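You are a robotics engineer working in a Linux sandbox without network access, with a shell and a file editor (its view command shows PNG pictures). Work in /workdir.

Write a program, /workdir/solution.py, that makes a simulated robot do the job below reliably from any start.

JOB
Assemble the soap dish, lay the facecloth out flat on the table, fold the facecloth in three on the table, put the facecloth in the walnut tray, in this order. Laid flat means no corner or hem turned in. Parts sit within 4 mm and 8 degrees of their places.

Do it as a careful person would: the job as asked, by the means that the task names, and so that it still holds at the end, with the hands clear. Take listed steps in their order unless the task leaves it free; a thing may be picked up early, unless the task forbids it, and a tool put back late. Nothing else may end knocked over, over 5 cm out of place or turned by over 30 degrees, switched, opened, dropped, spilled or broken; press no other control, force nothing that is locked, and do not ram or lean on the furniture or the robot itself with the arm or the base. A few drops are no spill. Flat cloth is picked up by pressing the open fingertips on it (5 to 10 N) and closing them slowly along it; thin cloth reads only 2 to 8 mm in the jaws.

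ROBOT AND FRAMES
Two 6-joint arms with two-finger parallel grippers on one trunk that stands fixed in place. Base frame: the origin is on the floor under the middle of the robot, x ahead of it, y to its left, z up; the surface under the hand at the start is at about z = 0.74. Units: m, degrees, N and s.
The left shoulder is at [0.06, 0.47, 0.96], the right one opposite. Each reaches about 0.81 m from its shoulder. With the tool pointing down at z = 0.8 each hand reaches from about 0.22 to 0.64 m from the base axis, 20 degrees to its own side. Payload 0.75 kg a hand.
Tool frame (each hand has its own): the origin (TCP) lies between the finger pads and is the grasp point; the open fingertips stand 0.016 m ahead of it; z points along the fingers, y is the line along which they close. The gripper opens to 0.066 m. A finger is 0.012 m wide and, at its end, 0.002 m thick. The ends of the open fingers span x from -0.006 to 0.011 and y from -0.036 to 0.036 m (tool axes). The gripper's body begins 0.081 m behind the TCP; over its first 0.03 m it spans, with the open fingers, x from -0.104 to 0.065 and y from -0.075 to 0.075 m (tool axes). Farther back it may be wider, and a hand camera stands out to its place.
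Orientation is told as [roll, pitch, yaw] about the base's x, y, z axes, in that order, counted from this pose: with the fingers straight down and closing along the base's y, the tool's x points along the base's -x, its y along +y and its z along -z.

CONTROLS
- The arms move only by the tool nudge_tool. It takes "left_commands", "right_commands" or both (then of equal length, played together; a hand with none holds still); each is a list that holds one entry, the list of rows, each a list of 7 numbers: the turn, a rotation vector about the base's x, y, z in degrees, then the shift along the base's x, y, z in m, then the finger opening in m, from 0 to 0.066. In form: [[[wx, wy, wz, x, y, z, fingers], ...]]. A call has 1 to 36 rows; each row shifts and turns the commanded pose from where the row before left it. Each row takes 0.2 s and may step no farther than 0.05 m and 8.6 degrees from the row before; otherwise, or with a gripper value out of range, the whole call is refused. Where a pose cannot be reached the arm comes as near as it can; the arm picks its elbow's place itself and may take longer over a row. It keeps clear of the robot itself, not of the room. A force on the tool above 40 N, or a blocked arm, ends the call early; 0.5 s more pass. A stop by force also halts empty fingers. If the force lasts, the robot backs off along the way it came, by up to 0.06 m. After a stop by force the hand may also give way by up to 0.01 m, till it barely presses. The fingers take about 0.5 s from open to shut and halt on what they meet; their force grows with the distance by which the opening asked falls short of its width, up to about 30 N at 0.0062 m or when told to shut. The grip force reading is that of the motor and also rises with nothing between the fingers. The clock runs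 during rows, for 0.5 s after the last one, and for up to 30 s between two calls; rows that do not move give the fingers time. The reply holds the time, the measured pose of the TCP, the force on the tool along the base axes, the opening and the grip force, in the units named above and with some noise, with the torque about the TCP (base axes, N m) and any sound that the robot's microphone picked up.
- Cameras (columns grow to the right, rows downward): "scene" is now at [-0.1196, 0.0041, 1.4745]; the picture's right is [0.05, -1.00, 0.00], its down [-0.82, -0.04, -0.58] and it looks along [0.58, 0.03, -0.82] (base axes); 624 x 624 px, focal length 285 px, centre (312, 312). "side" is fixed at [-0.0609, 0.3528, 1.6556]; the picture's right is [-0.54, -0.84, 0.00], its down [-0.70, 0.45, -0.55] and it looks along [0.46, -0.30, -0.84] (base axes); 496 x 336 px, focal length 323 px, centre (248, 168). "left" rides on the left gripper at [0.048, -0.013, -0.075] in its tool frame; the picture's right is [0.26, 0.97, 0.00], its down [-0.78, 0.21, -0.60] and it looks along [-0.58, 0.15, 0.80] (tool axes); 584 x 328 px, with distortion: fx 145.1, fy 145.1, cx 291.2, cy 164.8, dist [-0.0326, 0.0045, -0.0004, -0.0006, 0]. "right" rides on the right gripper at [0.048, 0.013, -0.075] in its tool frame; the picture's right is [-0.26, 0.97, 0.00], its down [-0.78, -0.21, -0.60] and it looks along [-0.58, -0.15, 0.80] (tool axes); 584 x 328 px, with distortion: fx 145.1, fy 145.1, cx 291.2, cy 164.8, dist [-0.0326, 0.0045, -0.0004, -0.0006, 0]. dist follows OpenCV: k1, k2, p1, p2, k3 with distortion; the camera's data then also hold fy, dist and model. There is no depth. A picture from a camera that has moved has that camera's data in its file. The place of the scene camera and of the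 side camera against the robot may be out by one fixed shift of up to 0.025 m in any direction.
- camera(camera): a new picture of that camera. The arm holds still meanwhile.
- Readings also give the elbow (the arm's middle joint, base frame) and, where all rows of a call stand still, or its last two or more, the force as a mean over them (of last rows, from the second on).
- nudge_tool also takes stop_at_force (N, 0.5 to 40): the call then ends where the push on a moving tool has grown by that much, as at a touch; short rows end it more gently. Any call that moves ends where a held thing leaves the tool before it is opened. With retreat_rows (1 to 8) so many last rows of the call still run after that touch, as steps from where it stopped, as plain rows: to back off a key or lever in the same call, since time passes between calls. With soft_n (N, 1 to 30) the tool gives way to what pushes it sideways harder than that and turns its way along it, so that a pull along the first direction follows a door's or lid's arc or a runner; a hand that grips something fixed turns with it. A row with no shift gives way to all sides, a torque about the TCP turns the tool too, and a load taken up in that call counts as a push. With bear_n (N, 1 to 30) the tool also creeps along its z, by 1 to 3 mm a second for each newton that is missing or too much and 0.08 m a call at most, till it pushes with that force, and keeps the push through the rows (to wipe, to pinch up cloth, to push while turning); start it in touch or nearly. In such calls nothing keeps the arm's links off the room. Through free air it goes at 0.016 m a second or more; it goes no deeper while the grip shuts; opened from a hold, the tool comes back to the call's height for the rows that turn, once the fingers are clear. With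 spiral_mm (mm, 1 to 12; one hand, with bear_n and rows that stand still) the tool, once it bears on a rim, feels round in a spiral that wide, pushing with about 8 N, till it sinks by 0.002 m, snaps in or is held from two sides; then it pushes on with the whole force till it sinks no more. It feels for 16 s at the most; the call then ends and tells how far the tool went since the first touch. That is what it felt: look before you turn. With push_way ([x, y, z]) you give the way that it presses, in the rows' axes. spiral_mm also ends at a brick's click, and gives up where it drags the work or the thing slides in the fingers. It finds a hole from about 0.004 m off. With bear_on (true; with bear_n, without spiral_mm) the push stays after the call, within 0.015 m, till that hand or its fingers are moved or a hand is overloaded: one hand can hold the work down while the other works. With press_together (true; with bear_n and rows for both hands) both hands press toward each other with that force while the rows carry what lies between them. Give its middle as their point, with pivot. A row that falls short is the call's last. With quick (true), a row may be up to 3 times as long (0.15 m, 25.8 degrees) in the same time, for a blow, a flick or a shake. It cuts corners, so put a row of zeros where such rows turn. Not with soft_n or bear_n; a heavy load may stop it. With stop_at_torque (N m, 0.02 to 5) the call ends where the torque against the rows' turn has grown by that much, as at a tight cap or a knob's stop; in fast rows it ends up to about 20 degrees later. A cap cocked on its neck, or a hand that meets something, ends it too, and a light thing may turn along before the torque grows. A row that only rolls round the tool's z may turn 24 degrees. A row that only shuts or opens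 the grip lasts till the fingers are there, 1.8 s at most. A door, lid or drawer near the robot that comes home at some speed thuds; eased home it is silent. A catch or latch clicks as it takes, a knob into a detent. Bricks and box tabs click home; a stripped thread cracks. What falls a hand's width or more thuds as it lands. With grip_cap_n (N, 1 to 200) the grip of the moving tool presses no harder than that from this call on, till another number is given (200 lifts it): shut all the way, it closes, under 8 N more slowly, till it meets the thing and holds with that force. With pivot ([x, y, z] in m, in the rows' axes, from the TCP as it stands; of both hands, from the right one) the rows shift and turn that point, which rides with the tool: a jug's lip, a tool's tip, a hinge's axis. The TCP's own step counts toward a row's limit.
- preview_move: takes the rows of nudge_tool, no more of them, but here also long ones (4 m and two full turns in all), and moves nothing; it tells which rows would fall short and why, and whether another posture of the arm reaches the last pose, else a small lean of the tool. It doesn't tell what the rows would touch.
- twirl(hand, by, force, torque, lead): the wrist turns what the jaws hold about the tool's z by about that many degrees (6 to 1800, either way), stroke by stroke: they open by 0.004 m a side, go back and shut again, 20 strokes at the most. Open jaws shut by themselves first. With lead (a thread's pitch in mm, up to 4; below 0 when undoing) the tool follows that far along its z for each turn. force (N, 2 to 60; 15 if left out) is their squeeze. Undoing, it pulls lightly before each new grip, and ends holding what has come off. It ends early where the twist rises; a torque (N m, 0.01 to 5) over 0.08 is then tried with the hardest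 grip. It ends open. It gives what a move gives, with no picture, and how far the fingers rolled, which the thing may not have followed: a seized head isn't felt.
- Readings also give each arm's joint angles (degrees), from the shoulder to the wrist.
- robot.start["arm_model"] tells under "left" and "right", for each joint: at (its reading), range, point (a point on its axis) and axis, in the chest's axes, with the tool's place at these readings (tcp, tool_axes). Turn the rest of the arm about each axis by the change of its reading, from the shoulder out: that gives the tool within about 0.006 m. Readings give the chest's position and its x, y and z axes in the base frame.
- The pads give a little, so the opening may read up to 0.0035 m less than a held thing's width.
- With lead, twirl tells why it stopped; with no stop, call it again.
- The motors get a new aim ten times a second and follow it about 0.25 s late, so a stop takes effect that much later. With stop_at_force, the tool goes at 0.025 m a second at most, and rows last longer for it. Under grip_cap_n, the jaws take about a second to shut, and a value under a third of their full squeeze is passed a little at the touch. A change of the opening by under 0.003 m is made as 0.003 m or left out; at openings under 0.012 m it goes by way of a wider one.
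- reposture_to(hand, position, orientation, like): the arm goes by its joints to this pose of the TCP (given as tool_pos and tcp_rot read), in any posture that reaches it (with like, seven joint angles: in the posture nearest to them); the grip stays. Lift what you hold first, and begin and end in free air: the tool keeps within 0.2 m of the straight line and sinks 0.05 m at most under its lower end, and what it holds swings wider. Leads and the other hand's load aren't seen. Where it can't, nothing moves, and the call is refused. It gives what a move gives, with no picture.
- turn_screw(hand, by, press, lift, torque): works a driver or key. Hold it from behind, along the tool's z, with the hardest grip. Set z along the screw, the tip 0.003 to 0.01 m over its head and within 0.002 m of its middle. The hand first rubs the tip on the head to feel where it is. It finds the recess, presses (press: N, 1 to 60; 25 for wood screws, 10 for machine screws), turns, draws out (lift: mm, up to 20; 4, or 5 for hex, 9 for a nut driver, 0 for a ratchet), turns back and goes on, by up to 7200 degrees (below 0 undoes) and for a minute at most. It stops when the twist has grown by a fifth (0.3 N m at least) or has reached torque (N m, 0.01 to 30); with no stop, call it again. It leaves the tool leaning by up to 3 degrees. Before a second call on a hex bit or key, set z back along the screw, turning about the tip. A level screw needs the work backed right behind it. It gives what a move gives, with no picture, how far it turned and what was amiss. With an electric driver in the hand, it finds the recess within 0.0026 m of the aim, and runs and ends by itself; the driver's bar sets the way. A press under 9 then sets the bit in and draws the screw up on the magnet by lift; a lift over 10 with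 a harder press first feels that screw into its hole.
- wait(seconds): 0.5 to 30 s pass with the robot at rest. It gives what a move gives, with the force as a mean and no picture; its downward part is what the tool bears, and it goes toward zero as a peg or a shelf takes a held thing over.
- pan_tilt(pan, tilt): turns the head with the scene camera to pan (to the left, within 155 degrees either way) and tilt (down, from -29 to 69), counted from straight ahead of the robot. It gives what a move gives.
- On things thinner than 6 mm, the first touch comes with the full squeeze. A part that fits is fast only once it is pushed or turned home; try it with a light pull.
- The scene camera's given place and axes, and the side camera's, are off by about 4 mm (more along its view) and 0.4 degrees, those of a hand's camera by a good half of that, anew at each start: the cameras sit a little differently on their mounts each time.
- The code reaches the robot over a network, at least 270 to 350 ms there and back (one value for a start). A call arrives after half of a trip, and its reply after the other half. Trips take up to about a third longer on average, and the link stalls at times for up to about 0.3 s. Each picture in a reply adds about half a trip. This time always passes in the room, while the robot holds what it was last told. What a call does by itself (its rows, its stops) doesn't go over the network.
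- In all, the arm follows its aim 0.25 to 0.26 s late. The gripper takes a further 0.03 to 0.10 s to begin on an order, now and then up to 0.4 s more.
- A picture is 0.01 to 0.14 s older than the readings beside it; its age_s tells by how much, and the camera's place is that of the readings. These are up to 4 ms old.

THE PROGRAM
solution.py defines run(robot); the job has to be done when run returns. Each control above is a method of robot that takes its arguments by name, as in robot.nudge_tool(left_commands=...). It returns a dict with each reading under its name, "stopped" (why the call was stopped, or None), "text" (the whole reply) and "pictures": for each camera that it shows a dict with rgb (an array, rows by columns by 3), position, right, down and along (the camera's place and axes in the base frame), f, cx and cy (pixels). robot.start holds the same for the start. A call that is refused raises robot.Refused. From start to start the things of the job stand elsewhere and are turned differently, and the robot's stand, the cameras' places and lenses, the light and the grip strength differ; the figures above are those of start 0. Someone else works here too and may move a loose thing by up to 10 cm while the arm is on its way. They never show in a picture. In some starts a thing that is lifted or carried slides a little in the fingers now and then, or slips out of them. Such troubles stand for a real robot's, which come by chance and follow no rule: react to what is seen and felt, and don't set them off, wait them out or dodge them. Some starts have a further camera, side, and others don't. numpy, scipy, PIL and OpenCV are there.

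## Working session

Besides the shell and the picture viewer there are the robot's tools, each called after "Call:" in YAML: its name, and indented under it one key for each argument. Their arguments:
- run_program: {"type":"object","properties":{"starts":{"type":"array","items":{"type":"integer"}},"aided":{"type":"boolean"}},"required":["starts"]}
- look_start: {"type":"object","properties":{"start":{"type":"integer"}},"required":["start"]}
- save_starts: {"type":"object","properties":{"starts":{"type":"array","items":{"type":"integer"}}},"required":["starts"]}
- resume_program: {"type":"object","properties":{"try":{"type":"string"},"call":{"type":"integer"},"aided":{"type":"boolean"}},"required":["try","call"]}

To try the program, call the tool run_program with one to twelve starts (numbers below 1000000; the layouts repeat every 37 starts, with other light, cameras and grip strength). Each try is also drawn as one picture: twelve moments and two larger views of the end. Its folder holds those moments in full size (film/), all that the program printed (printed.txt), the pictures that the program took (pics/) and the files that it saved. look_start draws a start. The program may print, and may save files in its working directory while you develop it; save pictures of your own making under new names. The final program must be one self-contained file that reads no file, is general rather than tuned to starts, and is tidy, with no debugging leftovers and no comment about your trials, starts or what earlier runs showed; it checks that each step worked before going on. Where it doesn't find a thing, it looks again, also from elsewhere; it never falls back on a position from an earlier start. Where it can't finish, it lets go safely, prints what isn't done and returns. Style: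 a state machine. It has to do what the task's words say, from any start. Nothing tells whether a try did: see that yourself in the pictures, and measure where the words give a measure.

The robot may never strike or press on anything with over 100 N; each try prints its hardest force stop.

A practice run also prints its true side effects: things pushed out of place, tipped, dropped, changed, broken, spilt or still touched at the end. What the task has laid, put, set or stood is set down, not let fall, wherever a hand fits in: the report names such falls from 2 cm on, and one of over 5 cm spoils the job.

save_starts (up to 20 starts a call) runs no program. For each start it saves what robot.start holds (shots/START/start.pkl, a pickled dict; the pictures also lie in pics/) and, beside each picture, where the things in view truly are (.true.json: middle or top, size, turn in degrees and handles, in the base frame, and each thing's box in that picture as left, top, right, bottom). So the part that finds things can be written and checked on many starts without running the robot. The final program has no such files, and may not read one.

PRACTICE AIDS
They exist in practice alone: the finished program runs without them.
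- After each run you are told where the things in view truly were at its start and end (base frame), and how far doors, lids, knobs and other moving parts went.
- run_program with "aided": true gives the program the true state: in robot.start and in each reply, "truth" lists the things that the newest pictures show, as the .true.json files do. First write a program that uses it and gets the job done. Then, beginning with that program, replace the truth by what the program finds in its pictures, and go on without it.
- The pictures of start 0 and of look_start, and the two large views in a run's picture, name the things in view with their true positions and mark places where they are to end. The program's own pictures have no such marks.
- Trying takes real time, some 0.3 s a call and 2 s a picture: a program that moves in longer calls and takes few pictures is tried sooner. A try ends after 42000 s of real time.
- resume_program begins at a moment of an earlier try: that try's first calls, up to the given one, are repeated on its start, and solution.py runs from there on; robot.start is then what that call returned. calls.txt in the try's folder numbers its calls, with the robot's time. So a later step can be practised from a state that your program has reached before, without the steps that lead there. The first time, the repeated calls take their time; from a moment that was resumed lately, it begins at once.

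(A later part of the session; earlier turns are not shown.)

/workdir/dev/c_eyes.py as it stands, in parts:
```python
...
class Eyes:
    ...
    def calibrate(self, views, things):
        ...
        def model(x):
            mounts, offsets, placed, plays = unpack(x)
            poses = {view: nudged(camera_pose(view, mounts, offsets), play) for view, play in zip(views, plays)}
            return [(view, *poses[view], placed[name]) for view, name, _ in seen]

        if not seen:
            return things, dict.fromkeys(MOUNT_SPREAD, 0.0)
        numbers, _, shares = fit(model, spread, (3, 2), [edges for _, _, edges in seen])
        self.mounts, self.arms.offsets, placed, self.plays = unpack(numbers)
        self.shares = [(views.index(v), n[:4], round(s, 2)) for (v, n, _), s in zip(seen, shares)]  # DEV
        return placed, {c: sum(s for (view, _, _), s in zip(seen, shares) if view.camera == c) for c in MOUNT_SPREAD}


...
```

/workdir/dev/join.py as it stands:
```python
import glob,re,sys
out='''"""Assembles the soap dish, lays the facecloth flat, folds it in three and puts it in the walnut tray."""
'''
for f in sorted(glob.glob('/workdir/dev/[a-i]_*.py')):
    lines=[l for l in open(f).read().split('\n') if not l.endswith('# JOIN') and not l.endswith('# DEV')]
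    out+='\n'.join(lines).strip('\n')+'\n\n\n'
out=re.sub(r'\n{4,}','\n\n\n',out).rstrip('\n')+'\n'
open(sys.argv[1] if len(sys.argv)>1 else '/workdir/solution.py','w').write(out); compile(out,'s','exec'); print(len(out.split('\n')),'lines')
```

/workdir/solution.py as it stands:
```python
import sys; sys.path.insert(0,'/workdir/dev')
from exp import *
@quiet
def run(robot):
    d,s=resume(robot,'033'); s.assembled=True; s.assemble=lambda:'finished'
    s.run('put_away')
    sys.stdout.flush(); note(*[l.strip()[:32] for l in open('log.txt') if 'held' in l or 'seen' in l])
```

```bash
cd /workdir && cat dev/f_handle.py dev/g_spread.py
```

```text
from e_base import *  # JOIN

PAD = np.array([0.0044, 0.0, FINGERTIP])    # the middle between the fingertips, in the tool's axes
DECK_FRONT, DECK_TOP = 0.195, 0.83
RIM = 0.008
PINCH_OUTSIDE = 0.007                       # how far beside the cloth the outer finger is set down
CORNERS = np.array([[-1, 1], [1, 1], [1, -1], [-1, -1]]) / 2      # near left, far left, far right, near right
SIGN = {"left": 1, "right": -1}


def hand_points(opening):
    """Points on the outside of the fingers and of the gripper's body, in the tool's axes."""
    rings = [((-0.002, 0.011), opening / 2 + 0.003, 0.016), ((-0.005, 0.011), opening / 2 + 0.009, 0.006),
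             ((-0.008, 0.012), opening / 2 + 0.016, -0.004), ((-0.011, 0.013), opening / 2 + 0.02, -0.011),
             ((-0.015, 0.015), opening / 2 + 0.028, -0.025),
             ((0.04, 0.065), 0.03, -0.07), ((-0.04, 0.04), 0.075, -0.081), ((-0.104, 0.065), 0.04, -0.081)]
    return np.array([(x, sign * y, z) for xs, y, z in rings for x in xs for sign in (1, -1)])


def lean_of(tool):
    return float(np.degrees(np.arccos(np.clip(-tool[2, 2], -1, 1))))


def yaw_of(tool):
    """The yaw that the tool would have if it were set upright by the shortest way."""
    return heading(-(turn(lean_of(tool) * unit(np.cross(tool[:, 2], -UP))) @ tool)[:, 0])


def pinch_opening(tip):
    return 0.054 if tip.thickness else 0.04


def tips_at(hand, place, yaw):
    tool = reaching(hand, place + FINGERTIP * UP, yaw)
    return place - tool @ PAD, tool


class Handler(Station):
    """Knows where a hand fits, and pinches, carries and lets go of cloth."""
    missed = np.zeros(2)        # the last tip that a hand's camera didn't show

    def room(self, places):
        """How far places on the table are from the nearest tray."""
        return np.minimum(*(self.things[name].distance(places) for name in TRAYS))

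    def leaflet_room(self, places):
        if not len(self.leaflet):
            return np.full(np.shape(places)[:-1], 1.0)
        return spatial.cKDTree(self.leaflet).query(np.asarray(places)[..., :2])[0]

    def fits(self, position, tool, opening, but=(), margin=0.004):
        """Whether a hand in this pose is clear of the deck, the leaflet, the trays and what is on the grey one."""
        points = position + hand_points(opening) @ tool.T
        height = points[:, 2] - TABLE
        blocked = (points[:, 0] < DECK_FRONT) & (points[:, 2] < DECK_TOP)
        blocked |= self.leaflet_room(points) < 0.02 - 0.1 * height
        for name in self.things.keys() - but:
            thing = self.things[name]
            distance = thing.distance(points)
            over = distance < 0.003 if name != "walnut tray" else np.abs(distance + RIM / 2) < RIM / 2 + 0.003
            blocked |= over & (points[:, 2] < thing.top[2] + margin)
        return not blocked.any()

    def floor(self, place):
        return TRAY_FLOOR if self.things["walnut tray"].distance(place) < 0 else TABLE

    def pinch_pose(self, hand, tip):
        """The best pose for pinching up a tip, one finger on the cloth and one beside it: (cost, pose or None)."""
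        opening = pinch_opening(tip)
        spot = tip.place + (opening / 2 - PINCH_OUTSIDE) * way(tip.inward)
        spot = at(spot, self.floor(spot) + 0.003 + tip.thickness / 2)
        slant = turn(np.degrees(np.arcsin(tip.thickness / opening)) * at(way(tip.inward - 90), 0))
        outward = heading(spot - SHOULDER[hand])
        skews = (0,) if tip.thickness else (0, 15, -15, 30, -30, 45, -45)
        for cost, skew, lean in sorted(((k / 30) ** 2 + (n / 30) ** 2, k, n) for k in skews for n in range(0, 49, 4)):
            yaw = wrap(tip.inward - 90 + skew, 180)
            tool = slant @ pointing(yaw, lean, outward + wrap(yaw - outward, 180))
            position = spot - tool @ PAD
            if reachable(hand, position, tool) and self.fits(position, tool, opening):
                return cost, (position, tool)
        return np.inf, None

    def choose_place(self, width=SHORT):
        """The corners of a free place on the table for the flat cloth, where the hands reach them best."""
        own = CORNERS * [LONG + SHORT - width, width]
        rim = np.vstack([np.linspace(own[i - 1], own[i], 15, endpoint=False) for i in (1, 2, 3, 0)])
        centres = Plan((0.44, -0.06), 0.16, 0.005).grid().reshape(-1, 1, 2)
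        shoulders = np.array([SHOULDER[h][:2] for h in ("left", "left", "right", "right")])
        best = (np.inf, None)
        for yaw in range(-21, 40, 3):
            places = centres + rim @ rot_z(yaw)[:2, :2].T
            corners = places[:, ::15]
            room = np.minimum(self.room(places), self.things["walnut tray"].distance(places) - 0.015).min(1)
            cost = np.linalg.norm(corners - shoulders, axis=2).max(1) - 2 * np.minimum(room, 0.04) - 6 * np.minimum(room, 0.02)
            cost += 10 * np.maximum(0.26 - corners[..., 0].min(1), 0) + 3 * np.maximum(corners[..., 0].max(1) - 0.63, 0)
            cost += 3 * np.maximum(0.11 - self.leaflet_room(corners[:, 1:3]).min(1), 0)
            if cost.min() < best[0]:
                best = (cost.min(), corners[cost.argmin()])
        return best[1]

    def tips(self, hand):
        position, tool = self.arms.pose(hand)
        return position + tool @ PAD

    def holds(self, hand):
        return self.arms.width(hand) > 0.0012

    def seen_from_hand(self, hand, tip):
        """Where the hand's camera shows a tip of the cloth, or None if it has gone."""
        outline = find_cloth(self.eyes.look(hand), self.floor(tip.place) + 0.003 + tip.thickness)
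        if outline is None:
            return None
        alike = [t.place for t in outline.tips() if not tip.thickness]
        for places, within in ((alike, 0.025), (outline.points if tip.doubt() > 2 else [], 0.015)):
            seen = min(places, key=lambda place: np.linalg.norm(place - tip.place), default=None)
            if seen is not None and np.linalg.norm(seen - tip.place) < within:
                return seen
        return None

    def pinch(self, tips):
        """Pinches up a tip of the cloth with each of these hands, if it is still there; whether all hold it."""
        poses = {h: self.pinch_pose(h, tip)[1] for h, tip in tips.items()}
        opening = max(map(pinch_opening, tips.values()))
        if None in poses.values() or not self.travel({h: (p + 0.07 * UP, tool) for h, (p, tool) in poses.items()}, jaw=opening):
            return False
        for hand, tip in tips.items():
            seen = self.seen_from_hand(hand, tip)
            print("      seen", hand, None if seen is None else (seen - tip.place).round(3))  # DEV
            if seen is not None:
                poses[hand] = (poses[hand][0] + at(seen - tip.place, 0), poses[hand][1])
            elif np.linalg.norm(tip.place - self.missed) > 0.01:
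                self.missed = tip.place
                return False
        self.arms.go({h: (p + 0.03 * UP, tool) for h, (p, tool) in poses.items()}, step=0.02)
        self.arms.go({h: (p + 0.006 * UP, tool) for h, (p, tool) in poses.items()}, step=0.012)
        print("      off", *[(self.arms.position(h) - poses[h][0]).round(3) for h in poses], [round(lean_of(t)) for _, t in poses.values()])  # DEV
        return self.press_and_close(tips, opening)

    def press_and_close(self, hands, opening):
        self.arms.jaws(hands, opening, 5, bear_n=7)
        closing = [[0.0] * 6 + [w] for w in np.r_[np.arange(opening - 0.005, 0.013, -0.005), 0.0, 0.0]]
        if not self.arms.send(dict.fromkeys(hands, closing), bear_n=7):
            self.arms.jaws(hands, 0.0, 2)
        print("      held", [self.arms.width(h) for h in hands])  # DEV
        return all(map(self.holds, hands))

    def carry(self, paths, **options):
        """paths: for each hand a list of (place of the fingertips, yaw). Whether all hands still hold the cloth.

        After a stop, hands that still hold it go on to the paths' ends."""
        paths = {h: [tips_at(h, *stop) for stop in path] for h, path in paths.items()}
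        for _ in range(3):
            if self.arms.follow(paths, **options) or not any(map(self.holds, paths)):
                break
            print("      cut short:", self.arms.reply["stopped"], [l for l in self.arms.reply["text"].split("\n") if "reach" in l])  # DEV
            paths = {h: path[-1:] for h, path in paths.items()}
        print("      carried", self.arms.reply["stopped"], [self.arms.width(h) for h in paths], *[(self.arms.position(h) - paths[h][-1][0]).round(3) for h in paths])  # DEV
        return all(map(self.holds, paths))

    def let_go(self, hands, opening=0.03):
        self.arms.jaws(hands, opening, 2)
        self.arms.go({h: (self.arms.position(h) + max(TABLE + 0.1 - self.tips(h)[2], 0.0) * UP, self.arms.tool(h))
                      for h in hands}, step=0.015)
from f_handle import *  # JOIN

LOW = TABLE + 0.012
DRAG_HEIGHT = TABLE + 0.025
CLOTH_REACH = 0.68
STRIP_THICKNESS, HANG = 0.012, SHORT - 0.025
LAYING = [(-0.128, 0.01, 0.29), (-0.128, 0.01, 0.243), (-0.046, 0.008, 0.198), (0.012, 0.006, 0.148), (0.06, 0.005, 0.096),
          (0.092, 0.004, 0.048), (0.107, 0.004, 0.02)]      # the fingertips' way, from the middle of the tray's floor
FLOP = 0.042                    # how far ahead of the fingers a carried corner comes to lie


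def between(a, b, share):
    return a + share * (b - a)


class ClothWork(Handler):
    """Drags, spreads, folds and stows the cloth."""
    thin_grips = 0

    def look_at_cloth(self, z=CLOTH_TOP):
        self.travel(ASIDE)
        scene = self.eyes.look("scene")
        self.leaflet = find_leaflet(scene)
        for name in TRAYS:
            self.track(scene, name)
        return find_cloth(scene, z)

    def best_pair(self, outline, avoid):
        """The two tips that most likely are neighbouring corners which the hands can take: (cost, tips by hand)."""
        tips = [t for t in outline.tips() if t.doubt() < 6]
        costs = {(h, t): self.pinch_pose(h, t)[0] for h in HANDS for t in tips}
        best = (np.inf, None)
        for left in tips:
            for right in tips:
                line = left.place - right.place
                span = np.linalg.norm(line)
                if 0.17 < span < LONG + 0.02 and abs(wrap(heading(line) - 90)) < 110:
                    cost = left.doubt() + right.doubt() + 0.5 * (costs["left", left] + costs["right", right])
                    cost += max(SHORT - 0.02 - span, 0) / 0.02 + abs(wrap(heading(line) - 90)) / 90
                    cost += (span > SHORT + 0.015) * (6.0 if outline.area > 0.88 * LONG * SHORT else 2.0)
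                    cost += abs(abs(wrap(left.inward - right.inward)) - 90) / 30
                    cost += 3.0 * all(np.linalg.norm(t.place - avoid, axis=1).min() < 0.08 for t in (left, right))
                    if cost < best[0]:
                        best = (cost, {"left": left, "right": right})
        return best

    def best_drag(self, outline, place):
        """The tip, the hand and the path by which the cloth is best drawn open toward a corner of its place."""
        best = (np.inf, None)
        for tip in outline.tips():
            for hand in HANDS:
                cost = min(tip.doubt(), 6) + 0.5 * self.pinch_pose(hand, tip)[0]
                for corner in between(place, place.mean(0), 0.15):
                    path = [tip.place, corner]
                    via = between(place[1], place[2], 0.3) + 0.08 * unit(place[0] - place[1])
                    if self.things["grey tray"].distance(np.linspace(*path, 20)).min() < 0.12 and tip.place[1] > via[1] > corner[1]:
                        path.insert(1, via)
                    places = np.vstack([np.linspace(a, b, 12)[1:] for a, b in zip(path, path[1:])])
                    within = np.linalg.norm(places - SHOULDER[hand][:2], axis=1) < CLOTH_REACH
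                    places = places[:np.argmin(np.r_[within, False])]
                    run = np.linalg.norm(places[-1] - tip.place) if len(places) else 0.0
                    if run > 0.05:
                        total = cost + (wrap(heading(places[0] - tip.place) - tip.inward - 180) / 45) ** 2 - 6 * run
                        if total < best[0]:
                            best = (total, (hand, tip, places))
        return best[1]

    def drag(self, hand, tip, places):
        if self.pinch({hand: tip}):
            start, yaw = self.tips(hand), yaw_of(self.arms.tool(hand))
            spin = np.clip(wrap(heading(places[-1] - places[max(len(places) - 4, 0)]) - tip.inward - 180), -45, 45)
            stops = [(at(start, self.height_over(start)), yaw)]
            stops += [(at(p, self.height_over(p)), yaw + spin * k / len(places)) for k, p in enumerate(places) if k % 2]
            self.carry({hand: stops + [(at(places[-1], LOW), yaw + spin)]})
        self.let_go([hand])

    def height_over(self, place):
        """How high the fingertips pass over a place when they drag the cloth."""
        if self.things["grey tray"].distance(place) < 0.04:
            return TABLE + 0.08
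        return DRAG_HEIGHT + 0.025 * (self.things["walnut tray"].distance(place) < 0.03)

    def spread(self, tips):
        """Lifts the cloth by two corners, lets it hang and lays it down toward the robot. Returns where they lie."""
        line = tips["left"].place - tips["right"].place
        width = LONG if np.linalg.norm(line) > SHORT + 0.015 else SHORT
        place = self.choose_place(width)
        if self.pinch(tips):
            along, across, near = unit(place[1] - place[0]), heading(place[0] - place[3]), between(place[0], place[3], 0.5)
            if way(tips["left"].inward) @ way(heading(line) - 90) < 0:
                near = near + 0.025 * along
            middle = between(tips["left"].place, tips["right"].place, 0.5)
            yaws = {h: yaw_of(self.arms.tool(h)) for h in HANDS}
            hang = LONG + SHORT - width - 0.02

            def stops(centre, z, share=1.0):
                spin = share * wrap(across - heading(line))
                span = between(np.linalg.norm(line) - 0.03, width - 0.03, share)
                return {h: (at(centre + SIGN[h] * span / 2 * way(heading(line) + spin), z), np.clip(yaws[h] + spin, -75, 75))
                        for h in HANDS}

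            top = near + (hang + 0.02) * along
            rise = [stops(middle, TABLE + 0.06, 0.0)]
            rise += [stops(between(middle, top, k), TABLE + between(0.06, hang + 0.04, k), k) for k in (0.33, 0.67, 1.0)]
            fall = [stops(near + hang * along, TABLE + hang), stops(near + 0.06 * along, TABLE + 0.045),
                    stops(near + 0.025 * along, LOW)]
            for leg in (rise, fall):
                if any(map(self.holds, HANDS)):
                    self.carry({h: [stop[h] for stop in leg] for h in HANDS})
        self.let_go(HANDS)
        return place[[0, 3]]

    def fold(self, taken, opposite, share, floor):
        """Carries a left and a right corner a share of the way to the opposite ones and lays them on a floor."""
        if self.pinch(dict(zip(HANDS, taken))):
            goals = [between(start.place, end.place, share) for start, end in zip(taken, opposite)]
            paths = {}
            for hand, tip, goal, other in zip(HANDS, taken, goals, goals[::-1]):
                start, yaw = self.tips(hand)[:2], yaw_of(self.arms.tool(hand))
                end = goal + 0.013 * unit(other - goal) - FLOP * unit(goal - tip.place)
                paths[hand] = [(at(between(start, end, part), floor + z), yaw)
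                               for part, z in ((0.1, 0.035), (0.5, 0.08), (0.8, 0.04), (1.0, 0.012))]
            self.carry({h: path[:-1] for h, path in paths.items()}, step=0.02)
            self.carry({h: path[-1:] for h, path in paths.items()}, step=0.012)
        self.let_go(HANDS)

    def stow(self, ends):
        """Takes the folded cloth by one end, lets it hang and lays it along the walnut tray, the same side up.

        If the tray leaves the fingers no room, it draws the cloth away from it instead. False if it can do neither."""
        tips = sorted((Tip(head, 180, heading(tail - head), thickness=STRIP_THICKNESS) for head, tail in (ends, ends[::-1])),
                      key=lambda tip: abs(wrap(tip.inward - 135)))
        near_tray = self.things["walnut tray"].distance(between(*ends, 0.5)) < 0.05
        for head in tips if near_tray else tips[:1]:
            if self.pinch_pose("right", head)[1] is not None:
                if self.pinch({"right": head}) and self.has_all_layers():
                    self.lift_and_lay(head)
                self.let_go(["right"])
                return True
        if near_tray or self.pinch_pose("left", tips[1])[1] is None:
            return False
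        if self.pinch({"left": tips[1]}):
            start, yaw = self.tips("left")[:2], yaw_of(self.arms.tool("left"))
            self.carry({"left": [(at(start - run * way(tips[1].inward), LOW + 0.005), yaw) for run in (0.005, 0.04)]}, step=0.01)
        self.let_go(["left"])
        return True

    def has_all_layers(self):
        """Whether the right hand's grip is as thick as the folded cloth; after each thin one it asks for less."""
        enough = self.arms.width("right") > 0.008 - 0.0012 * self.thin_grips
        self.thin_grips += not enough
        return enough

    def lift_and_lay(self, head):
        start, yaw = self.tips("right"), yaw_of(self.arms.tool("right"))
        above = start[:2] + 0.75 * HANG * way(head.inward)
        rise = [(at(start, TABLE + 0.05), yaw), (at(above, TABLE + 0.9 * HANG), yaw), (at(above, TABLE + HANG + 0.06), yaw)]
        if self.carry({"right": rise}, step=0.02):
            self.lay_in_tray(yaw - head.inward)

    def lay_in_tray(self, skew):
        """skew: the yaw of the hand less the heading in which the strip lay from it."""
        for _ in range(3):
            tray, yaw = self.things["walnut tray"], yaw_of(self.arms.tool("right"))
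            over, *down = [(at(tray.foot, TRAY_FLOOR) + rot_z(tray.yaw) @ stop, wrap(tray.yaw + 180 + skew)) for stop in LAYING]
            halfway = (between(self.tips("right"), over[0], 0.5), between(yaw, over[1], 0.5))
            if not self.carry({"right": [halfway, over]}, step=0.02, twist=5.0):
                return
            if not self.track(self.eyes.look("scene"), "walnut tray"):
                break
        self.carry({"right": down}, step=0.015)
```

```bash
cd /workdir && cat dev/h_dish.py dev/i_job.py dev/dbg.py
```

```text
from g_spread import *  # JOIN

# ---------------------------------------------------------------- the soap dish

FITTER = "left"
SEAT = {"dish": 0.0, "rack": 0.0055, "soap": 0.026}                 # each part's foot above the dish's foot
GRIP_DEPTHS = {"rack": (0.009, 0.007, 0.005), "soap": (0.015, 0.012, 0.009)}
LYING_FLAT = (0.006, 0.006, 5.0, 0.001, 0.4, 0.4)
LYING_ANYHOW = (0.006, 0.006, 5.0, 0.005, 6.0, 6.0)
ROUND_THE_RACK = (0.001, 0.0006, 0.6)
AS_GRIPPED = (0.004, 0.002, 2.0, 0.002, 0.1, 0.1)
SLID = [(0, 0, 0), (0, 0, 0, -0.005), (0, 0, 0, 0, 0, 10), (0, 0, 0, 0, 0, -10), (0.008, 0, 0), (-0.008, 0, 0)]
NEARBY = [(0, 0, 0), (0.005, 0, 0), (-0.005, 0, 0), (0, 0.005, 0), (0, -0.005, 0)]
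TIPPED = [(0, 0, 0), (0, 0.003, 0, 0.006, 13, 0), (0, -0.003, 0, 0.006, -13, 0), (0, 0, 0, 0.006, 0, 7), (0, 0, 0, 0.006, 0, -7)]


def match(view, guess, spread, spans=(8, 6, 4, 2)):
    """Fits a part to a hand's picture: (how well its visible outline is met, Thing)."""
    share, thing, _ = refine(view, guess, spread, spans)
    return min(share / max(view.in_sight(thing), 0.25), 1.0), thing


class DishWork(Handler):
    """Finds the parts of the soap dish from close above and sets one on the other."""

    def covering(self, name):
        """The later parts that lie on this one."""
        later = PARTS[PARTS.index(name) + 1:]
        return [self.things[n] for n in later if self.things[name].distance(self.things[n].foot) < 0.01]

    def level_under(self, part):
        """The height at which a part would lie flat where it is."""
        dish = self.things["dish"]
        if part.name != "dish" and dish.distance(part.foot) < -0.015:
            return dish.foot[2] + SEAT[part.name]
        return TRAY_FLOOR if self.things["grey tray"].distance(part.foot) < 0 else TABLE

    def rack_is_in(self):
        """Whether the rack lies level at the height that it has only between the walls of the dish."""
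        dish, rack = self.things["dish"], self.things["rack"]
        return dish.distance(rack.foot) < -0.015 and rack.tilt < 2.5 and abs(rack.foot[2] - dish.foot[2] - SEAT["rack"]) < 0.0045

    def recognise(self, view, name):
        """The part as a hand's picture shows it, or None."""
        known = self.things[name]
        bare = view.without(*self.covering(name))
        if name == "dish" and self.rack_is_in():
            rack = self.things["rack"].level(known.foot[2])
            guesses = [Thing(name, rack.foot + along * rack.axes[:, 0], rack.axes) for along in (0, 0.0025, -0.0025)]
            fits = [match(bare, guess, ROUND_THE_RACK, (3, 2, 2)) for guess in guesses]
            print("      ", [(round(q, 2), round((t.foot - rack.foot)[0] * 1000, 1)) for q, t in fits], round((known.foot - rack.foot)[0] * 1000, 1))  # DEV
            quality, part = max(fits, key=lambda f: f[0] - 20 * np.linalg.norm(f[1].foot - known.foot))
            print("      dish round rack %s yaw %.1f quality %.2f" % ((part.foot * 1000).round(1), part.yaw, quality))  # DEV
            if quality > 0.3:
                return part.level(known.foot[2])
        quality, part = match(bare, known.level(self.level_under(known)), LYING_FLAT)
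        if quality < 0.9:
            guesses = [known, search(view, name, known.foot[2], known.foot, 0.12)[1]]
            guesses += [Thing(name, upper.foot, upper.axes) for upper in self.covering(name)[:1]]
            guesses = [guess.level(self.level_under(guess)) for guess in guesses]
            fits = [match(bare, guess.moved(by), LYING_FLAT) for guess in guesses for by in NEARBY]
            loose = [match(bare, guess.moved(by), LYING_ANYHOW) for guess in guesses for by in TIPPED]
            quality, part = max(fits + [(q - 0.1, t) for q, t in loose], key=lambda f: f[0])
        print("      %s %s yaw %.1f tilt %.1f quality %.2f" % (name, (part.foot * 1000).round(1), part.yaw, part.tilt, quality))  # DEV
        return part if quality > 0.55 else None

    def examine(self, name):
        """Looks from close above at a part and at what lies on it; whether all of that was recognised."""
        for _ in range(3):
            known, pile = self.things[name], [self.things[name]] + self.covering(name)
            height = max(max(part.top[2] for part in pile) + 0.035, TABLE + 0.065)
            self.travel({FITTER: tips_at(FITTER, at(known.foot, height), known.yaw)}, jaw=OPEN, settle=True)
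            view = self.eyes.look(FITTER)
            for part in pile[::-1]:
                found = self.recognise(view, part.name)
                if found is None:
                    return False
                self.things[part.name] = found
            if np.linalg.norm(found.foot - known.foot) < 0.015 and abs(wrap(found.yaw - known.yaw, 180)) < 12:
                return True
        return False

    def locate(self, name):
        """Examines a part, and looks for it from farther off if it isn't where it was; whether it was found."""
        pile = [self.things[name]] + self.covering(name)
        for camera, pose in ((FITTER, viewpoint(FITTER, pile[0].foot, 0.28, 0, 12)), ("scene", ASIDE[FITTER])):
            if self.examine(name):
                return True
            self.travel({FITTER: pose})
            view = self.eyes.look(camera)
            self.track(view, "grey tray")
            for count in range(len(pile), 0, -1):
                top = pile[count - 1]
                likeness, found = find(view, top.name, top.foot, 0.2, self.level_under(top))
                print("      looked for", top.name, camera, round(likeness, 2), found and found.foot)  # DEV
                if found and (count == len(pile) or likeness > 0.6):
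                    self.things.update({p.name: Thing(p.name, at(found.foot, p.foot[2]), found.axes) for p in pile[:count]})
        return self.examine(name)

    def seat(self, name):
        """Where a part belongs."""
        dish, rack = self.things["dish"], self.things["rack"]
        middle = dish.foot if name == "rack" else between(dish.foot, rack.foot, 0.5)
        return Thing(name, at(middle, dish.foot[2] + SEAT[name]), rot_z(dish.yaw))

    def seated(self, name, within):
        """Whether a part sits in its place, the soap so near to the middles of both the rack and the dish."""
        part, seat = self.things[name], self.seat(name)
        if name == "rack":
            return self.rack_is_in() and np.linalg.norm((part.foot - seat.foot)[:2]) < 0.004
        off = max(np.linalg.norm((part.foot - self.things[under].foot)[:2]) for under in ("rack", "dish"))
        return off < within and part.tilt < 3 and abs(wrap(part.yaw - seat.yaw, 180)) < 5

    def grip_pose(self, name):
        """The fingers across a part, as deep and as near its middle as its neighbours leave room for."""
        part = self.things[name]
        tool = part.axes @ pointing(wrap(heading(part.axes[:, 0]) - part.yaw))
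        if not reachable(FITTER, part.top, tool):
            tool = reaching(FITTER, part.top, part.yaw)
        poses = [(part.top + part.axes @ [along, 0, -depth] - tool @ PAD, tool)
                 for along in (0, 0.008, -0.008, 0.016, -0.016) for depth in GRIP_DEPTHS[name]]
        return next((pose for pose in poses if self.fits(*pose, OPEN, {name, "grey tray"}, 0.001)), poses[2])

    def take(self, name):
        """Grips a part that has just been examined; whether it is in the fingers."""
        position, tool = self.grip_pose(name)
        self.arms.go({FITTER: (position - 0.016 * tool[:, 2], tool)}, step=0.012, settle=True)
        found = self.recognise(self.eyes.look(FITTER).without(*self.covering(name)), name)
        if found is None or np.linalg.norm(found.foot - self.things[name].foot) > 0.005:
            return False
        self.things[name] = found
        self.arms.go({FITTER: self.grip_pose(name)}, step=0.008, ease=2, settle=True)
        print("      off", ((self.arms.position(FITTER) - self.grip_pose(name)[0]) * 1000).round(1))  # DEV
        self.arms.jaws([FITTER], 0.0, 2)
        self.in_hand = found.within(*self.arms.pose(FITTER))
        return self.grips(name)

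    def grips(self, name):
        return abs(self.arms.width(FITTER) + 0.002 - SHAPES[name].size[1]) < 0.005

    def bring(self, goal, step=0.01, ease=3):
        """Moves the part in the hand to a pose and sees how it is held; the picture, or None if the part is lost."""
        held = self.in_hand
        tool = goal.axes @ rot_z(wrap(heading(held.axes[:, 0]) + 180 - held.yaw)) @ held.axes.T
        if not reachable(FITTER, goal.foot - tool @ held.foot, tool):
            tool = reaching(FITTER, goal.foot - tool @ held.foot, yaw_of(tool))
        self.arms.go({FITTER: (goal.foot - tool @ held.foot, tool)}, step=step, twist=3.0, ease=ease, settle=True, free=ease == 1)
        pose = self.arms.pose(FITTER)
        part = self.things[held.name] = held.out_of(*pose)
        if not self.grips(held.name):
            print("      lost:", self.arms.reply["stopped"], self.arms.width(FITTER))  # DEV
            self.things[held.name] = part.level(self.level_under(part))
            return None
        view = self.eyes.look(FITTER)
        slid = [match(view, part.moved(by), LYING_ANYHOW) for by in SLID]
        quality, part = max([match(view, part, AS_GRIPPED)] + [(q - 0.08, t) for q, t in slid], key=lambda f: f[0])
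        print("      off", ((part.foot - goal.foot) * 1000).round(1), "held", (part.within(*pose).foot * 1000).round(1), "tilt %.1f q %.2f" % (part.tilt, quality))  # DEV
        if quality > 0.55:
            self.things[held.name], self.in_hand = part, part.within(*pose)
        return view

    def way_in(self, name):
        """The poses by which a part comes down into its seat.

        The rack goes in with one side low, slides till that side meets the wall of the dish, and is then levelled."""
        seat = self.seat(name)
        rim = self.things["dish"].top[2] - seat.foot[2]
        tips = self.tips(FITTER)[2] - self.things[name].foot[2]
        stages = {"rack": [(0.004, rim + 0.016, 10), (0.004, rim + 0.009, 10), (0.004, rim, 10),
                           (-0.002, rim - 0.001, 10), (-0.002, max(rim + 0.002 - tips, 0.0), 0)],
                  "soap": [(0, up, 0) for up in (0.015, 0.009, 0.004, 0.0)]}[name]
        return [Thing(name, [0, aside, up], turn([roll, 0, 0])).out_of(seat.foot, seat.axes) for aside, up, roll in stages]

    def dish_stays(self, view, name):
        """Whether the dish is still under the part in the hand, as far as a picture can tell."""
        view = view.without(*{self.things[name], *self.covering("dish")})
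        dish = self.things["dish"]
        share, found, _ = refine(view, dish, LYING_FLAT)
        print("      dish again", ((found.foot - dish.foot) * 1000).round(1), "%.2f of %.2f" % (share, view.in_sight(dish)))  # DEV
        return view.in_sight(dish) < 0.1 or share > 0.3 * view.in_sight(dish)

    def lower(self, name):
        """Brings the part in the hand down into its seat, anew if it ends beside it; False if the dish has gone."""
        for attempt in range(3):
            for stage, goal in enumerate(self.way_in(name)):
                view = self.bring(goal) if stage else self.bring(goal, 0.015, 1)
                if view is None:
                    return True
                if stage == 1 and not self.dish_stays(view, name):
                    return False
            off = (self.things[name].foot - goal.foot) @ goal.axes
            if np.linalg.norm(off[:2] * [1, name == "soap"]) < 0.0017 + 0.0004 * attempt:
                break
        return True

    def put(self, name):
        """Takes a part that has just been examined and sets it in its seat, or back if the dish has been moved."""
        if self.take(name):
            origin = self.things[name]
            lifted = Thing(name, at(origin.foot, self.way_in(name)[0].foot[2]), origin.axes)
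            if self.bring(lifted, 0.012, 1) and not self.lower(name):
                all(self.bring(goal, 0.012, 1) for goal in (self.way_in(name)[0], lifted, origin.moved([0, 0, 0, 0.002])))
        self.arms.jaws([FITTER], OPEN, 3)
        position, tool = self.arms.pose(FITTER)
        self.arms.go({FITTER: (position + 0.035 * UP, tool)}, step=0.012)
from h_dish import *  # JOIN

# ---------------------------------------------------------------- the job as a state machine

STEPS = ("assemble the soap dish", "lay the facecloth flat", "fold it in three", "put it in the walnut tray")
CORNER_HANDS = ("left", "left", "right", "right")


def measures(corners, lengths, widths):
    """Whether a rectangle's left and right side lie in one range, and its far and near side in another."""
    return bool(corners) and all(low < side < high for side, (low, high) in zip(sides(corners), (lengths, widths) * 2))


class Job(DishWork, ClothWork):
    """Each state looks whether the step before it worked, acts on what it sees and names the next state."""
    MOST_VISITS = {"explore": 6, "assemble": 18, "flatten": 40, "fold_near": 8, "fold_far": 12, "put_away": 10, "check": 10}

    def __init__(self, robot):
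        super().__init__(robot)
        self.visits = dict.fromkeys(self.MOST_VISITS, 0)
        self.assembled = False
        self.cloth_steps = 0
        self.soap_tries = self.spreads = 0
        self.corners = None
        self.doubtful = np.zeros((1, 2))        # corners by which the cloth is better not lifted next

    def left_to_do(self):
        return STEPS[:not self.assembled] + STEPS[1 + self.cloth_steps:]

    def run(self, state="explore"):
        while state != "finished":
            self.visits[state] += 1
            if self.visits[state] > self.MOST_VISITS[state]:
                raise GiveUp("too many attempts to " + state.replace("_", " "))
            try:
                state = getattr(self, state)()
            except self.arms.robot.Refused as refusal:
                print("A move was refused:", refusal)
                self.free_hands()

    def free_hands(self):
        """Sets down whatever a hand still holds and takes both hands away."""
        for hand in HANDS:
            if self.arms.jaw[hand] == 0 and self.holds(hand):
                position, tool = self.arms.pose(hand)
                self.arms.go({hand: (at(position, LOW + FINGERTIP), tool)}, step=0.012, free=False, stop_at_force=12)
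        self.let_go(HANDS, OPEN)
        self.travel(ASIDE)

    def explore(self):
        return "assemble" if self.survey() else "explore"

    def assemble(self):
        if not self.locate("dish"):
            return "explore"
        within = 0.0038 if self.assembled else 0.003 + 0.0003 * min(self.soap_tries // 2, 3)
        name = next((name for name in ("rack", "soap") if not self.seated(name, within)), None)
        self.assembled = name is None
        if self.assembled:
            self.travel(ASIDE)
            return "finished" if self.cloth_steps == 3 else "flatten"
        self.soap_tries += name == "soap"
        if not self.locate(name):
            return "explore"
        self.put(name)
        return "assemble"

    def lies_flat(self, outline):
        """Whether the cloth has four sharp corners and its full size, on the bare table and within reach."""
        slack = 0.004 * np.clip(self.spreads - 2, 0, 2)
        return (measures(self.corners, (LONG - 0.005 - slack, LONG + 0.025), (SHORT - 0.013 - slack, SHORT + 0.015))
                and max(tip.doubt() for tip in self.corners) < 1.5 and self.room(outline.points).min() > 0
                and all(self.pinch_pose(hand, tip)[0] < 4 for hand, tip in zip(CORNER_HANDS, self.corners)))

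    def flatten(self):
        self.cloth_steps = 0
        outline = self.look_at_cloth()
        if outline is None:
            return "flatten"
        self.corners = outline.rectangle(0)
        if self.lies_flat(outline):
            self.cloth_steps = 1
            return "fold_near"
        cost, pair = self.best_pair(outline, self.doubtful)
        if cost < 5:
            print("   spread %.1f" % cost, *[t.place for t in pair.values()])  # DEV
            self.spreads += 1
            self.doubtful = self.spread(pair)
            return "flatten"
        drag = self.best_drag(outline, self.choose_place())
        if drag is None:
            raise GiveUp("the facecloth is out of reach")
        print("   drag (pair %.1f)" % cost, drag[0], drag[1].place, drag[2][-1])  # DEV
        self.drag(*drag)
        return "flatten"

    def fold_near(self):
        near_left, far_left, far_right, near_right = self.corners
        self.fold((near_left, near_right), (far_left, far_right), 0.645, TABLE + 0.006)
        return "fold_far"

    def fold_far(self):
        outline = self.look_at_cloth()
        corners = outline and outline.rectangle(0)
        if not corners:
            return "flatten"
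        near_left, far_left, far_right, near_right = corners
        if not measures(corners, (0.6 * LONG, 0.73 * LONG), (SHORT - 0.02, SHORT + 0.02)):
            self.doubtful = np.array([near_left.place, near_right.place])
            return "flatten"
        self.fold((far_left, far_right), (near_left, near_right), 0.965, TABLE + 0.014)
        return "put_away"

    def put_away(self):
        outline = self.look_at_cloth(TABLE + STRIP_THICKNESS)
        if outline is None or not outline.folded_in_three():
            return "fold_far"
        self.cloth_steps = 2
        return "check" if self.stow(outline.strip()[0]) else "flatten"

    def check(self):
        outline = self.look_at_cloth(TRAY_FLOOR + STRIP_THICKNESS)
        if outline is None or not outline.folded_in_three(0.015):
            return "flatten"
        if self.things["walnut tray"].distance(outline.points).max() > -0.002:
            return "check" if self.stow(outline.strip()[0]) else "flatten"
        self.cloth_steps = 3
        return "assemble"


def run(robot):
    job = Job(robot)
    try:
        job.run()
        print("The job is done.")
    except GiveUp as reason:
        job.free_hands()
        print("Stopped: %s. Not done: %s." % (reason, "; ".join(job.left_to_do())))
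import pickle, numpy as np
np.set_printoptions(precision=3,suppress=True,linewidth=200)
class Dbg:
    """wraps the robot: saves each picture with readings and truth"""
    def __init__(s,robot):
        s.robot=robot; s.n=0; s.calls=-1; s.truth={}; s.start=robot.start; s.Refused=robot.Refused; s.tag=''; s.take(robot.start); s.r=robot.start; s.extra=lambda:{}
    def take(s,r):
        s.calls+=1
        if 'left_tool_pos' in r: s.r=r
        for t in r.get('truth',[])[::-1]: s.truth[t['name']]=t
        return r
    def __getattr__(s,k):
        f=getattr(s.robot,k); return lambda **kw: s.take(f(**kw))
    def camera(s,camera):
        r=s.take(s.robot.camera(camera=camera)); p=dict(r['pictures'][camera])
        p['reading']={k:v for k,v in s.r.items() if k not in('pictures','text','truth')}; p['truth']=dict(s.truth); p['cam']=camera; p['tag']=s.tag; p.update(s.extra())
        pickle.dump(p,open('p%03d_%s_%s.pkl'%(s.n,camera,s.tag),'wb')); s.n+=1
        return r
    def pic(s,cam,tag='',quiet=False):
        s.tag=tag; s.camera(cam); s.tag=''
        c=s.truth.get('facecloth')
        if c and not quiet: print('   pic',s.n-1,cam,tag,c['own_corners'],c['lies_open'],c['top_z'], {k:v for k,v in c.items() if k not in('own_corners','lies_open','top_z','name','corners','box','centre')})
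    def corners(s): return np.array(s.truth['facecloth']['own_corners'])
    def show(s,tag,hs=('left','right')):
        r=s.r
        print('%-10s t=%.1f stop=%s'%(tag,r['t'],r['stopped']),*['| %s %s %s F%s w%s'%(h[0],r[h+'_tool_pos'],r[h+'_tcp_rot'],r[h+'_force'],r[h+'_grip_width']) for h in hs],*[l for l in r['text'].split('\n') if 'reach' in l or 'sound' in l])
```

```bash
cd /workdir && sed -i 's/self.mounts, self.arms.offsets, placed, self.plays = unpack(numbers)/self.mounts, self.arms.offsets, placed, _ = unpack(numbers)/' dev/c_eyes.py && python3 dev/join.py && grep -n "DEV\|dev" solution.py | head; cp solution.py dev/baseline1.py.txt
```

```text
1580 lines
```

Call:
run_program:
  starts: [52,53,54,55,56,57]

```text
start 52: the program ran to its end; ended at 400 s after 174 calls; force stops 0; side effects: none; picture: runs/042_start52/film.png
truly, at the start (base frame, m): china soap dish middle [0.313, 0.167, 0.755], turned -3.0 degrees; bamboo soap rack middle [0.318, 0.267, 0.756], turned -3.0 degrees; pink rose soap middle [0.292, 0.364, 0.758], turned -3.0 degrees; facecloth middle [0.504, 0.31, 0.758], its own corners [[0.614, 0.284, 0.746], [0.521, 0.359, 0.743], [0.519, 0.373, 0.759], [0.408, 0.186, 0.744]], 35% lying open; table top [0.588, -0.178, 0.74], turned 90.0 degrees; walnut tray top [0.407, -0.371, 0.746], turned 75.0 degrees; grey soap tray middle [0.318, 0.255, 0.746], turned -93.0 degrees; walnut tray middle [0.407, -0.371, 0.753], turned -105.0 degrees
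truly, at the end (base frame, m): china soap dish middle [0.313, 0.165, 0.755], turned -2.0 degrees; bamboo soap rack middle [0.312, 0.166, 0.762], turned -2.0 degrees; pink rose soap middle [0.312, 0.166, 0.785], turned -2.0 degrees; facecloth middle [0.42, -0.372, 0.756], its own corners [[0.562, -0.364, 0.757], [0.297, -0.296, 0.759], [0.269, -0.383, 0.763], [0.535, -0.454, 0.768]], 35% lying open; table top [0.588, -0.178, 0.74], turned 90.0 degrees; walnut tray top [0.407, -0.371, 0.746], turned 75.0 degrees
The job is done.

start 53: the program ran to its end; ended at 334 s after 149 calls; force stops 0; side effects: none; picture: runs/042_start53/film.png
truly, at the start (base frame, m): china soap dish middle [0.303, 0.21, 0.755], turned -2.0 degrees; bamboo soap rack middle [0.305, 0.31, 0.756], turned -2.0 degrees; pink rose soap middle [0.308, 0.398, 0.758], turned -2.0 degrees; facecloth middle [0.531, 0.329, 0.757], its own corners [[0.639, 0.297, 0.743], [0.552, 0.369, 0.743], [0.558, 0.416, 0.757], [0.437, 0.221, 0.743]], 34% lying open; table top [0.588, -0.129, 0.74], turned 90.0 degrees; walnut tray top [0.415, -0.364, 0.746], turned 97.0 degrees; grey soap tray middle [0.305, 0.298, 0.746], turned -92.0 degrees
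truly, at the end (base frame, m): china soap dish middle [0.303, 0.207, 0.755], turned -1.0 degrees; bamboo soap rack middle [0.302, 0.207, 0.762], turned -1.0 degrees; pink rose soap middle [0.303, 0.206, 0.785], turned -1.0 degrees; facecloth middle [0.422, -0.353, 0.755], its own corners [[0.56, -0.381, 0.769], [0.287, -0.408, 0.771], [0.278, -0.33, 0.756], [0.549, -0.299, 0.764]], 35% lying open; table top [0.588, -0.129, 0.74], turned 90.0 degrees; walnut tray top [0.415, -0.364, 0.746], turned 97.0 degrees
The job is done.

start 54: the program ran to its end; ended at 440 s after 190 calls; force stops 0; side effects: none; picture: runs/042_start54/film.png
truly, at the start (base frame, m): china soap dish middle [0.283, 0.174, 0.755], turned -7.0 degrees; bamboo soap rack middle [0.295, 0.274, 0.756], turned -7.0 degrees; pink rose soap middle [0.306, 0.361, 0.758], turned -7.0 degrees; facecloth middle [0.503, 0.297, 0.757], its own corners [[0.624, 0.28, 0.745], [0.519, 0.34, 0.743], [0.443, 0.433, 0.76], [0.407, 0.173, 0.744]], 40% lying open; table top [0.588, -0.178, 0.74], turned 90.0 degrees; walnut tray top [0.409, -0.395, 0.746], turned 69.0 degrees; grey soap tray middle [0.293, 0.262, 0.746], turned -97.0 degrees
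truly, at the end (base frame, m): china soap dish middle [0.283, 0.177, 0.755], turned -6.0 degrees; bamboo soap rack middle [0.282, 0.176, 0.762], turned -6.0 degrees; pink rose soap middle [0.282, 0.177, 0.785], turned -6.0 degrees; facecloth middle [0.421, -0.382, 0.755], its own corners [[0.523, -0.485, 0.767], [0.279, -0.363, 0.774], [0.316, -0.282, 0.757], [0.565, -0.402, 0.756]], 35% lying open; table top [0.588, -0.178, 0.74], turned 90.0 degrees; walnut tray top [0.409, -0.395, 0.746], turned 69.0 degrees
The job is done.

start 55: the program ran to its end; ended at 1867 s after 603 calls; force stops 0; side effects: none; picture: runs/042_start55/film.png
truly, at the start (base frame, m): china soap dish middle [0.264, 0.059, 0.755], turned 7.0 degrees; bamboo soap rack middle [0.252, 0.158, 0.756], turned 7.0 degrees; pink rose soap middle [0.241, 0.246, 0.758], turned 7.0 degrees; facecloth middle [0.494, 0.168, 0.757], its own corners [[0.607, 0.157, 0.744], [0.498, 0.213, 0.743], [0.438, 0.293, 0.772], [0.414, 0.03, 0.743]], 38% lying open; table top [0.538, -0.279, 0.74], turned 90.0 degrees; walnut tray top [0.396, -0.516, 0.746], turned 92.0 degrees; grey soap tray middle [0.253, 0.147, 0.746], turned -83.0 degrees
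truly, at the end (base frame, m): china soap dish middle [0.264, 0.057, 0.755], turned 7.0 degrees; bamboo soap rack middle [0.265, 0.057, 0.762], turned 7.0 degrees; pink rose soap middle [0.264, 0.056, 0.785], turned 7.0 degrees; facecloth middle [0.403, -0.183, 0.743], its own corners [[0.569, -0.321, 0.743], [0.56, -0.044, 0.745], [0.238, -0.045, 0.746], [0.247, -0.315, 0.743]], 100% lying open; table top [0.538, -0.279, 0.74], turned 90.0 degrees; walnut tray top [0.396, -0.516, 0.746], turned 92.0 degrees; walnut tray middle [0.396, -0.516, 0.753], turned -88.0 degrees
Stopped: too many attempts to flatten. Not done: lay the facecloth flat; fold it in three; put it in the walnut tray.

start 56: the program ran to its end; ended at 349 s after 149 calls; force stops 0; side effects: none; picture: runs/042_start56/film.png
truly, at the start (base frame, m): china soap dish middle [0.298, 0.241, 0.755], turned -3.0 degrees; bamboo soap rack middle [0.304, 0.341, 0.756], turned -3.0 degrees; pink rose soap middle [0.309, 0.429, 0.758], turned -3.0 degrees; facecloth middle [0.555, 0.246, 0.758], its own corners [[0.702, 0.224, 0.743], [0.556, 0.296, 0.743], [0.567, 0.338, 0.766], [0.529, 0.116, 0.743]], 34% lying open; table top [0.588, -0.129, 0.74], turned 90.0 degrees; walnut tray top [0.419, -0.367, 0.746], turned 78.0 degrees; grey soap tray middle [0.303, 0.329, 0.746], turned -93.0 degrees
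truly, at the end (base frame, m): china soap dish middle [0.298, 0.238, 0.755], turned -3.0 degrees; bamboo soap rack middle [0.299, 0.237, 0.762], turned -3.0 degrees; pink rose soap middle [0.3, 0.237, 0.785], turned -3.0 degrees; facecloth middle [0.426, -0.357, 0.756], its own corners [[0.547, -0.433, 0.77], [0.279, -0.374, 0.769], [0.295, -0.291, 0.757], [0.561, -0.344, 0.757]], 34% lying open; table top [0.588, -0.129, 0.74], turned 90.0 degrees; walnut tray top [0.419, -0.367, 0.746], turned 78.0 degrees
The job is done.

start 57: the program ran to its end; ended at 348 s after 164 calls; force stops 0; side effects: none; picture: runs/042_start57/film.png
truly, at the start (base frame, m): china soap dish middle [0.274, 0.133, 0.755], turned -1.0 degrees; bamboo soap rack middle [0.275, 0.233, 0.756], turned -1.0 degrees; pink rose soap middle [0.276, 0.321, 0.758], turned -1.0 degrees; facecloth middle [0.549, 0.226, 0.758], its own corners [[0.661, 0.229, 0.744], [0.552, 0.273, 0.743], [0.555, 0.283, 0.759], [0.475, 0.085, 0.744]], 35% lying open; table top [0.588, -0.229, 0.74], turned 90.0 degrees; walnut tray top [0.391, -0.42, 0.746], turned 97.0 degrees; grey soap tray middle [0.275, 0.221, 0.746], turned -91.0 degrees
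truly, at the end (base frame, m): china soap dish middle [0.268, 0.129, 0.755], turned 0.0 degrees; bamboo soap rack middle [0.266, 0.13, 0.762], turned 0.0 degrees; pink rose soap middle [0.268, 0.128, 0.785], turned 0.0 degrees; facecloth middle [0.4, -0.411, 0.755], its own corners [[0.533, -0.449, 0.768], [0.256, -0.453, 0.771], [0.262, -0.38, 0.757], [0.535, -0.358, 0.759]], 35% lying open; table top [0.588, -0.229, 0.74], turned 90.0 degrees; walnut tray top [0.391, -0.42, 0.746], turned 97.0 degrees; walnut tray middle [0.391, -0.42, 0.753], turned -83.0 degrees
The job is done.
```

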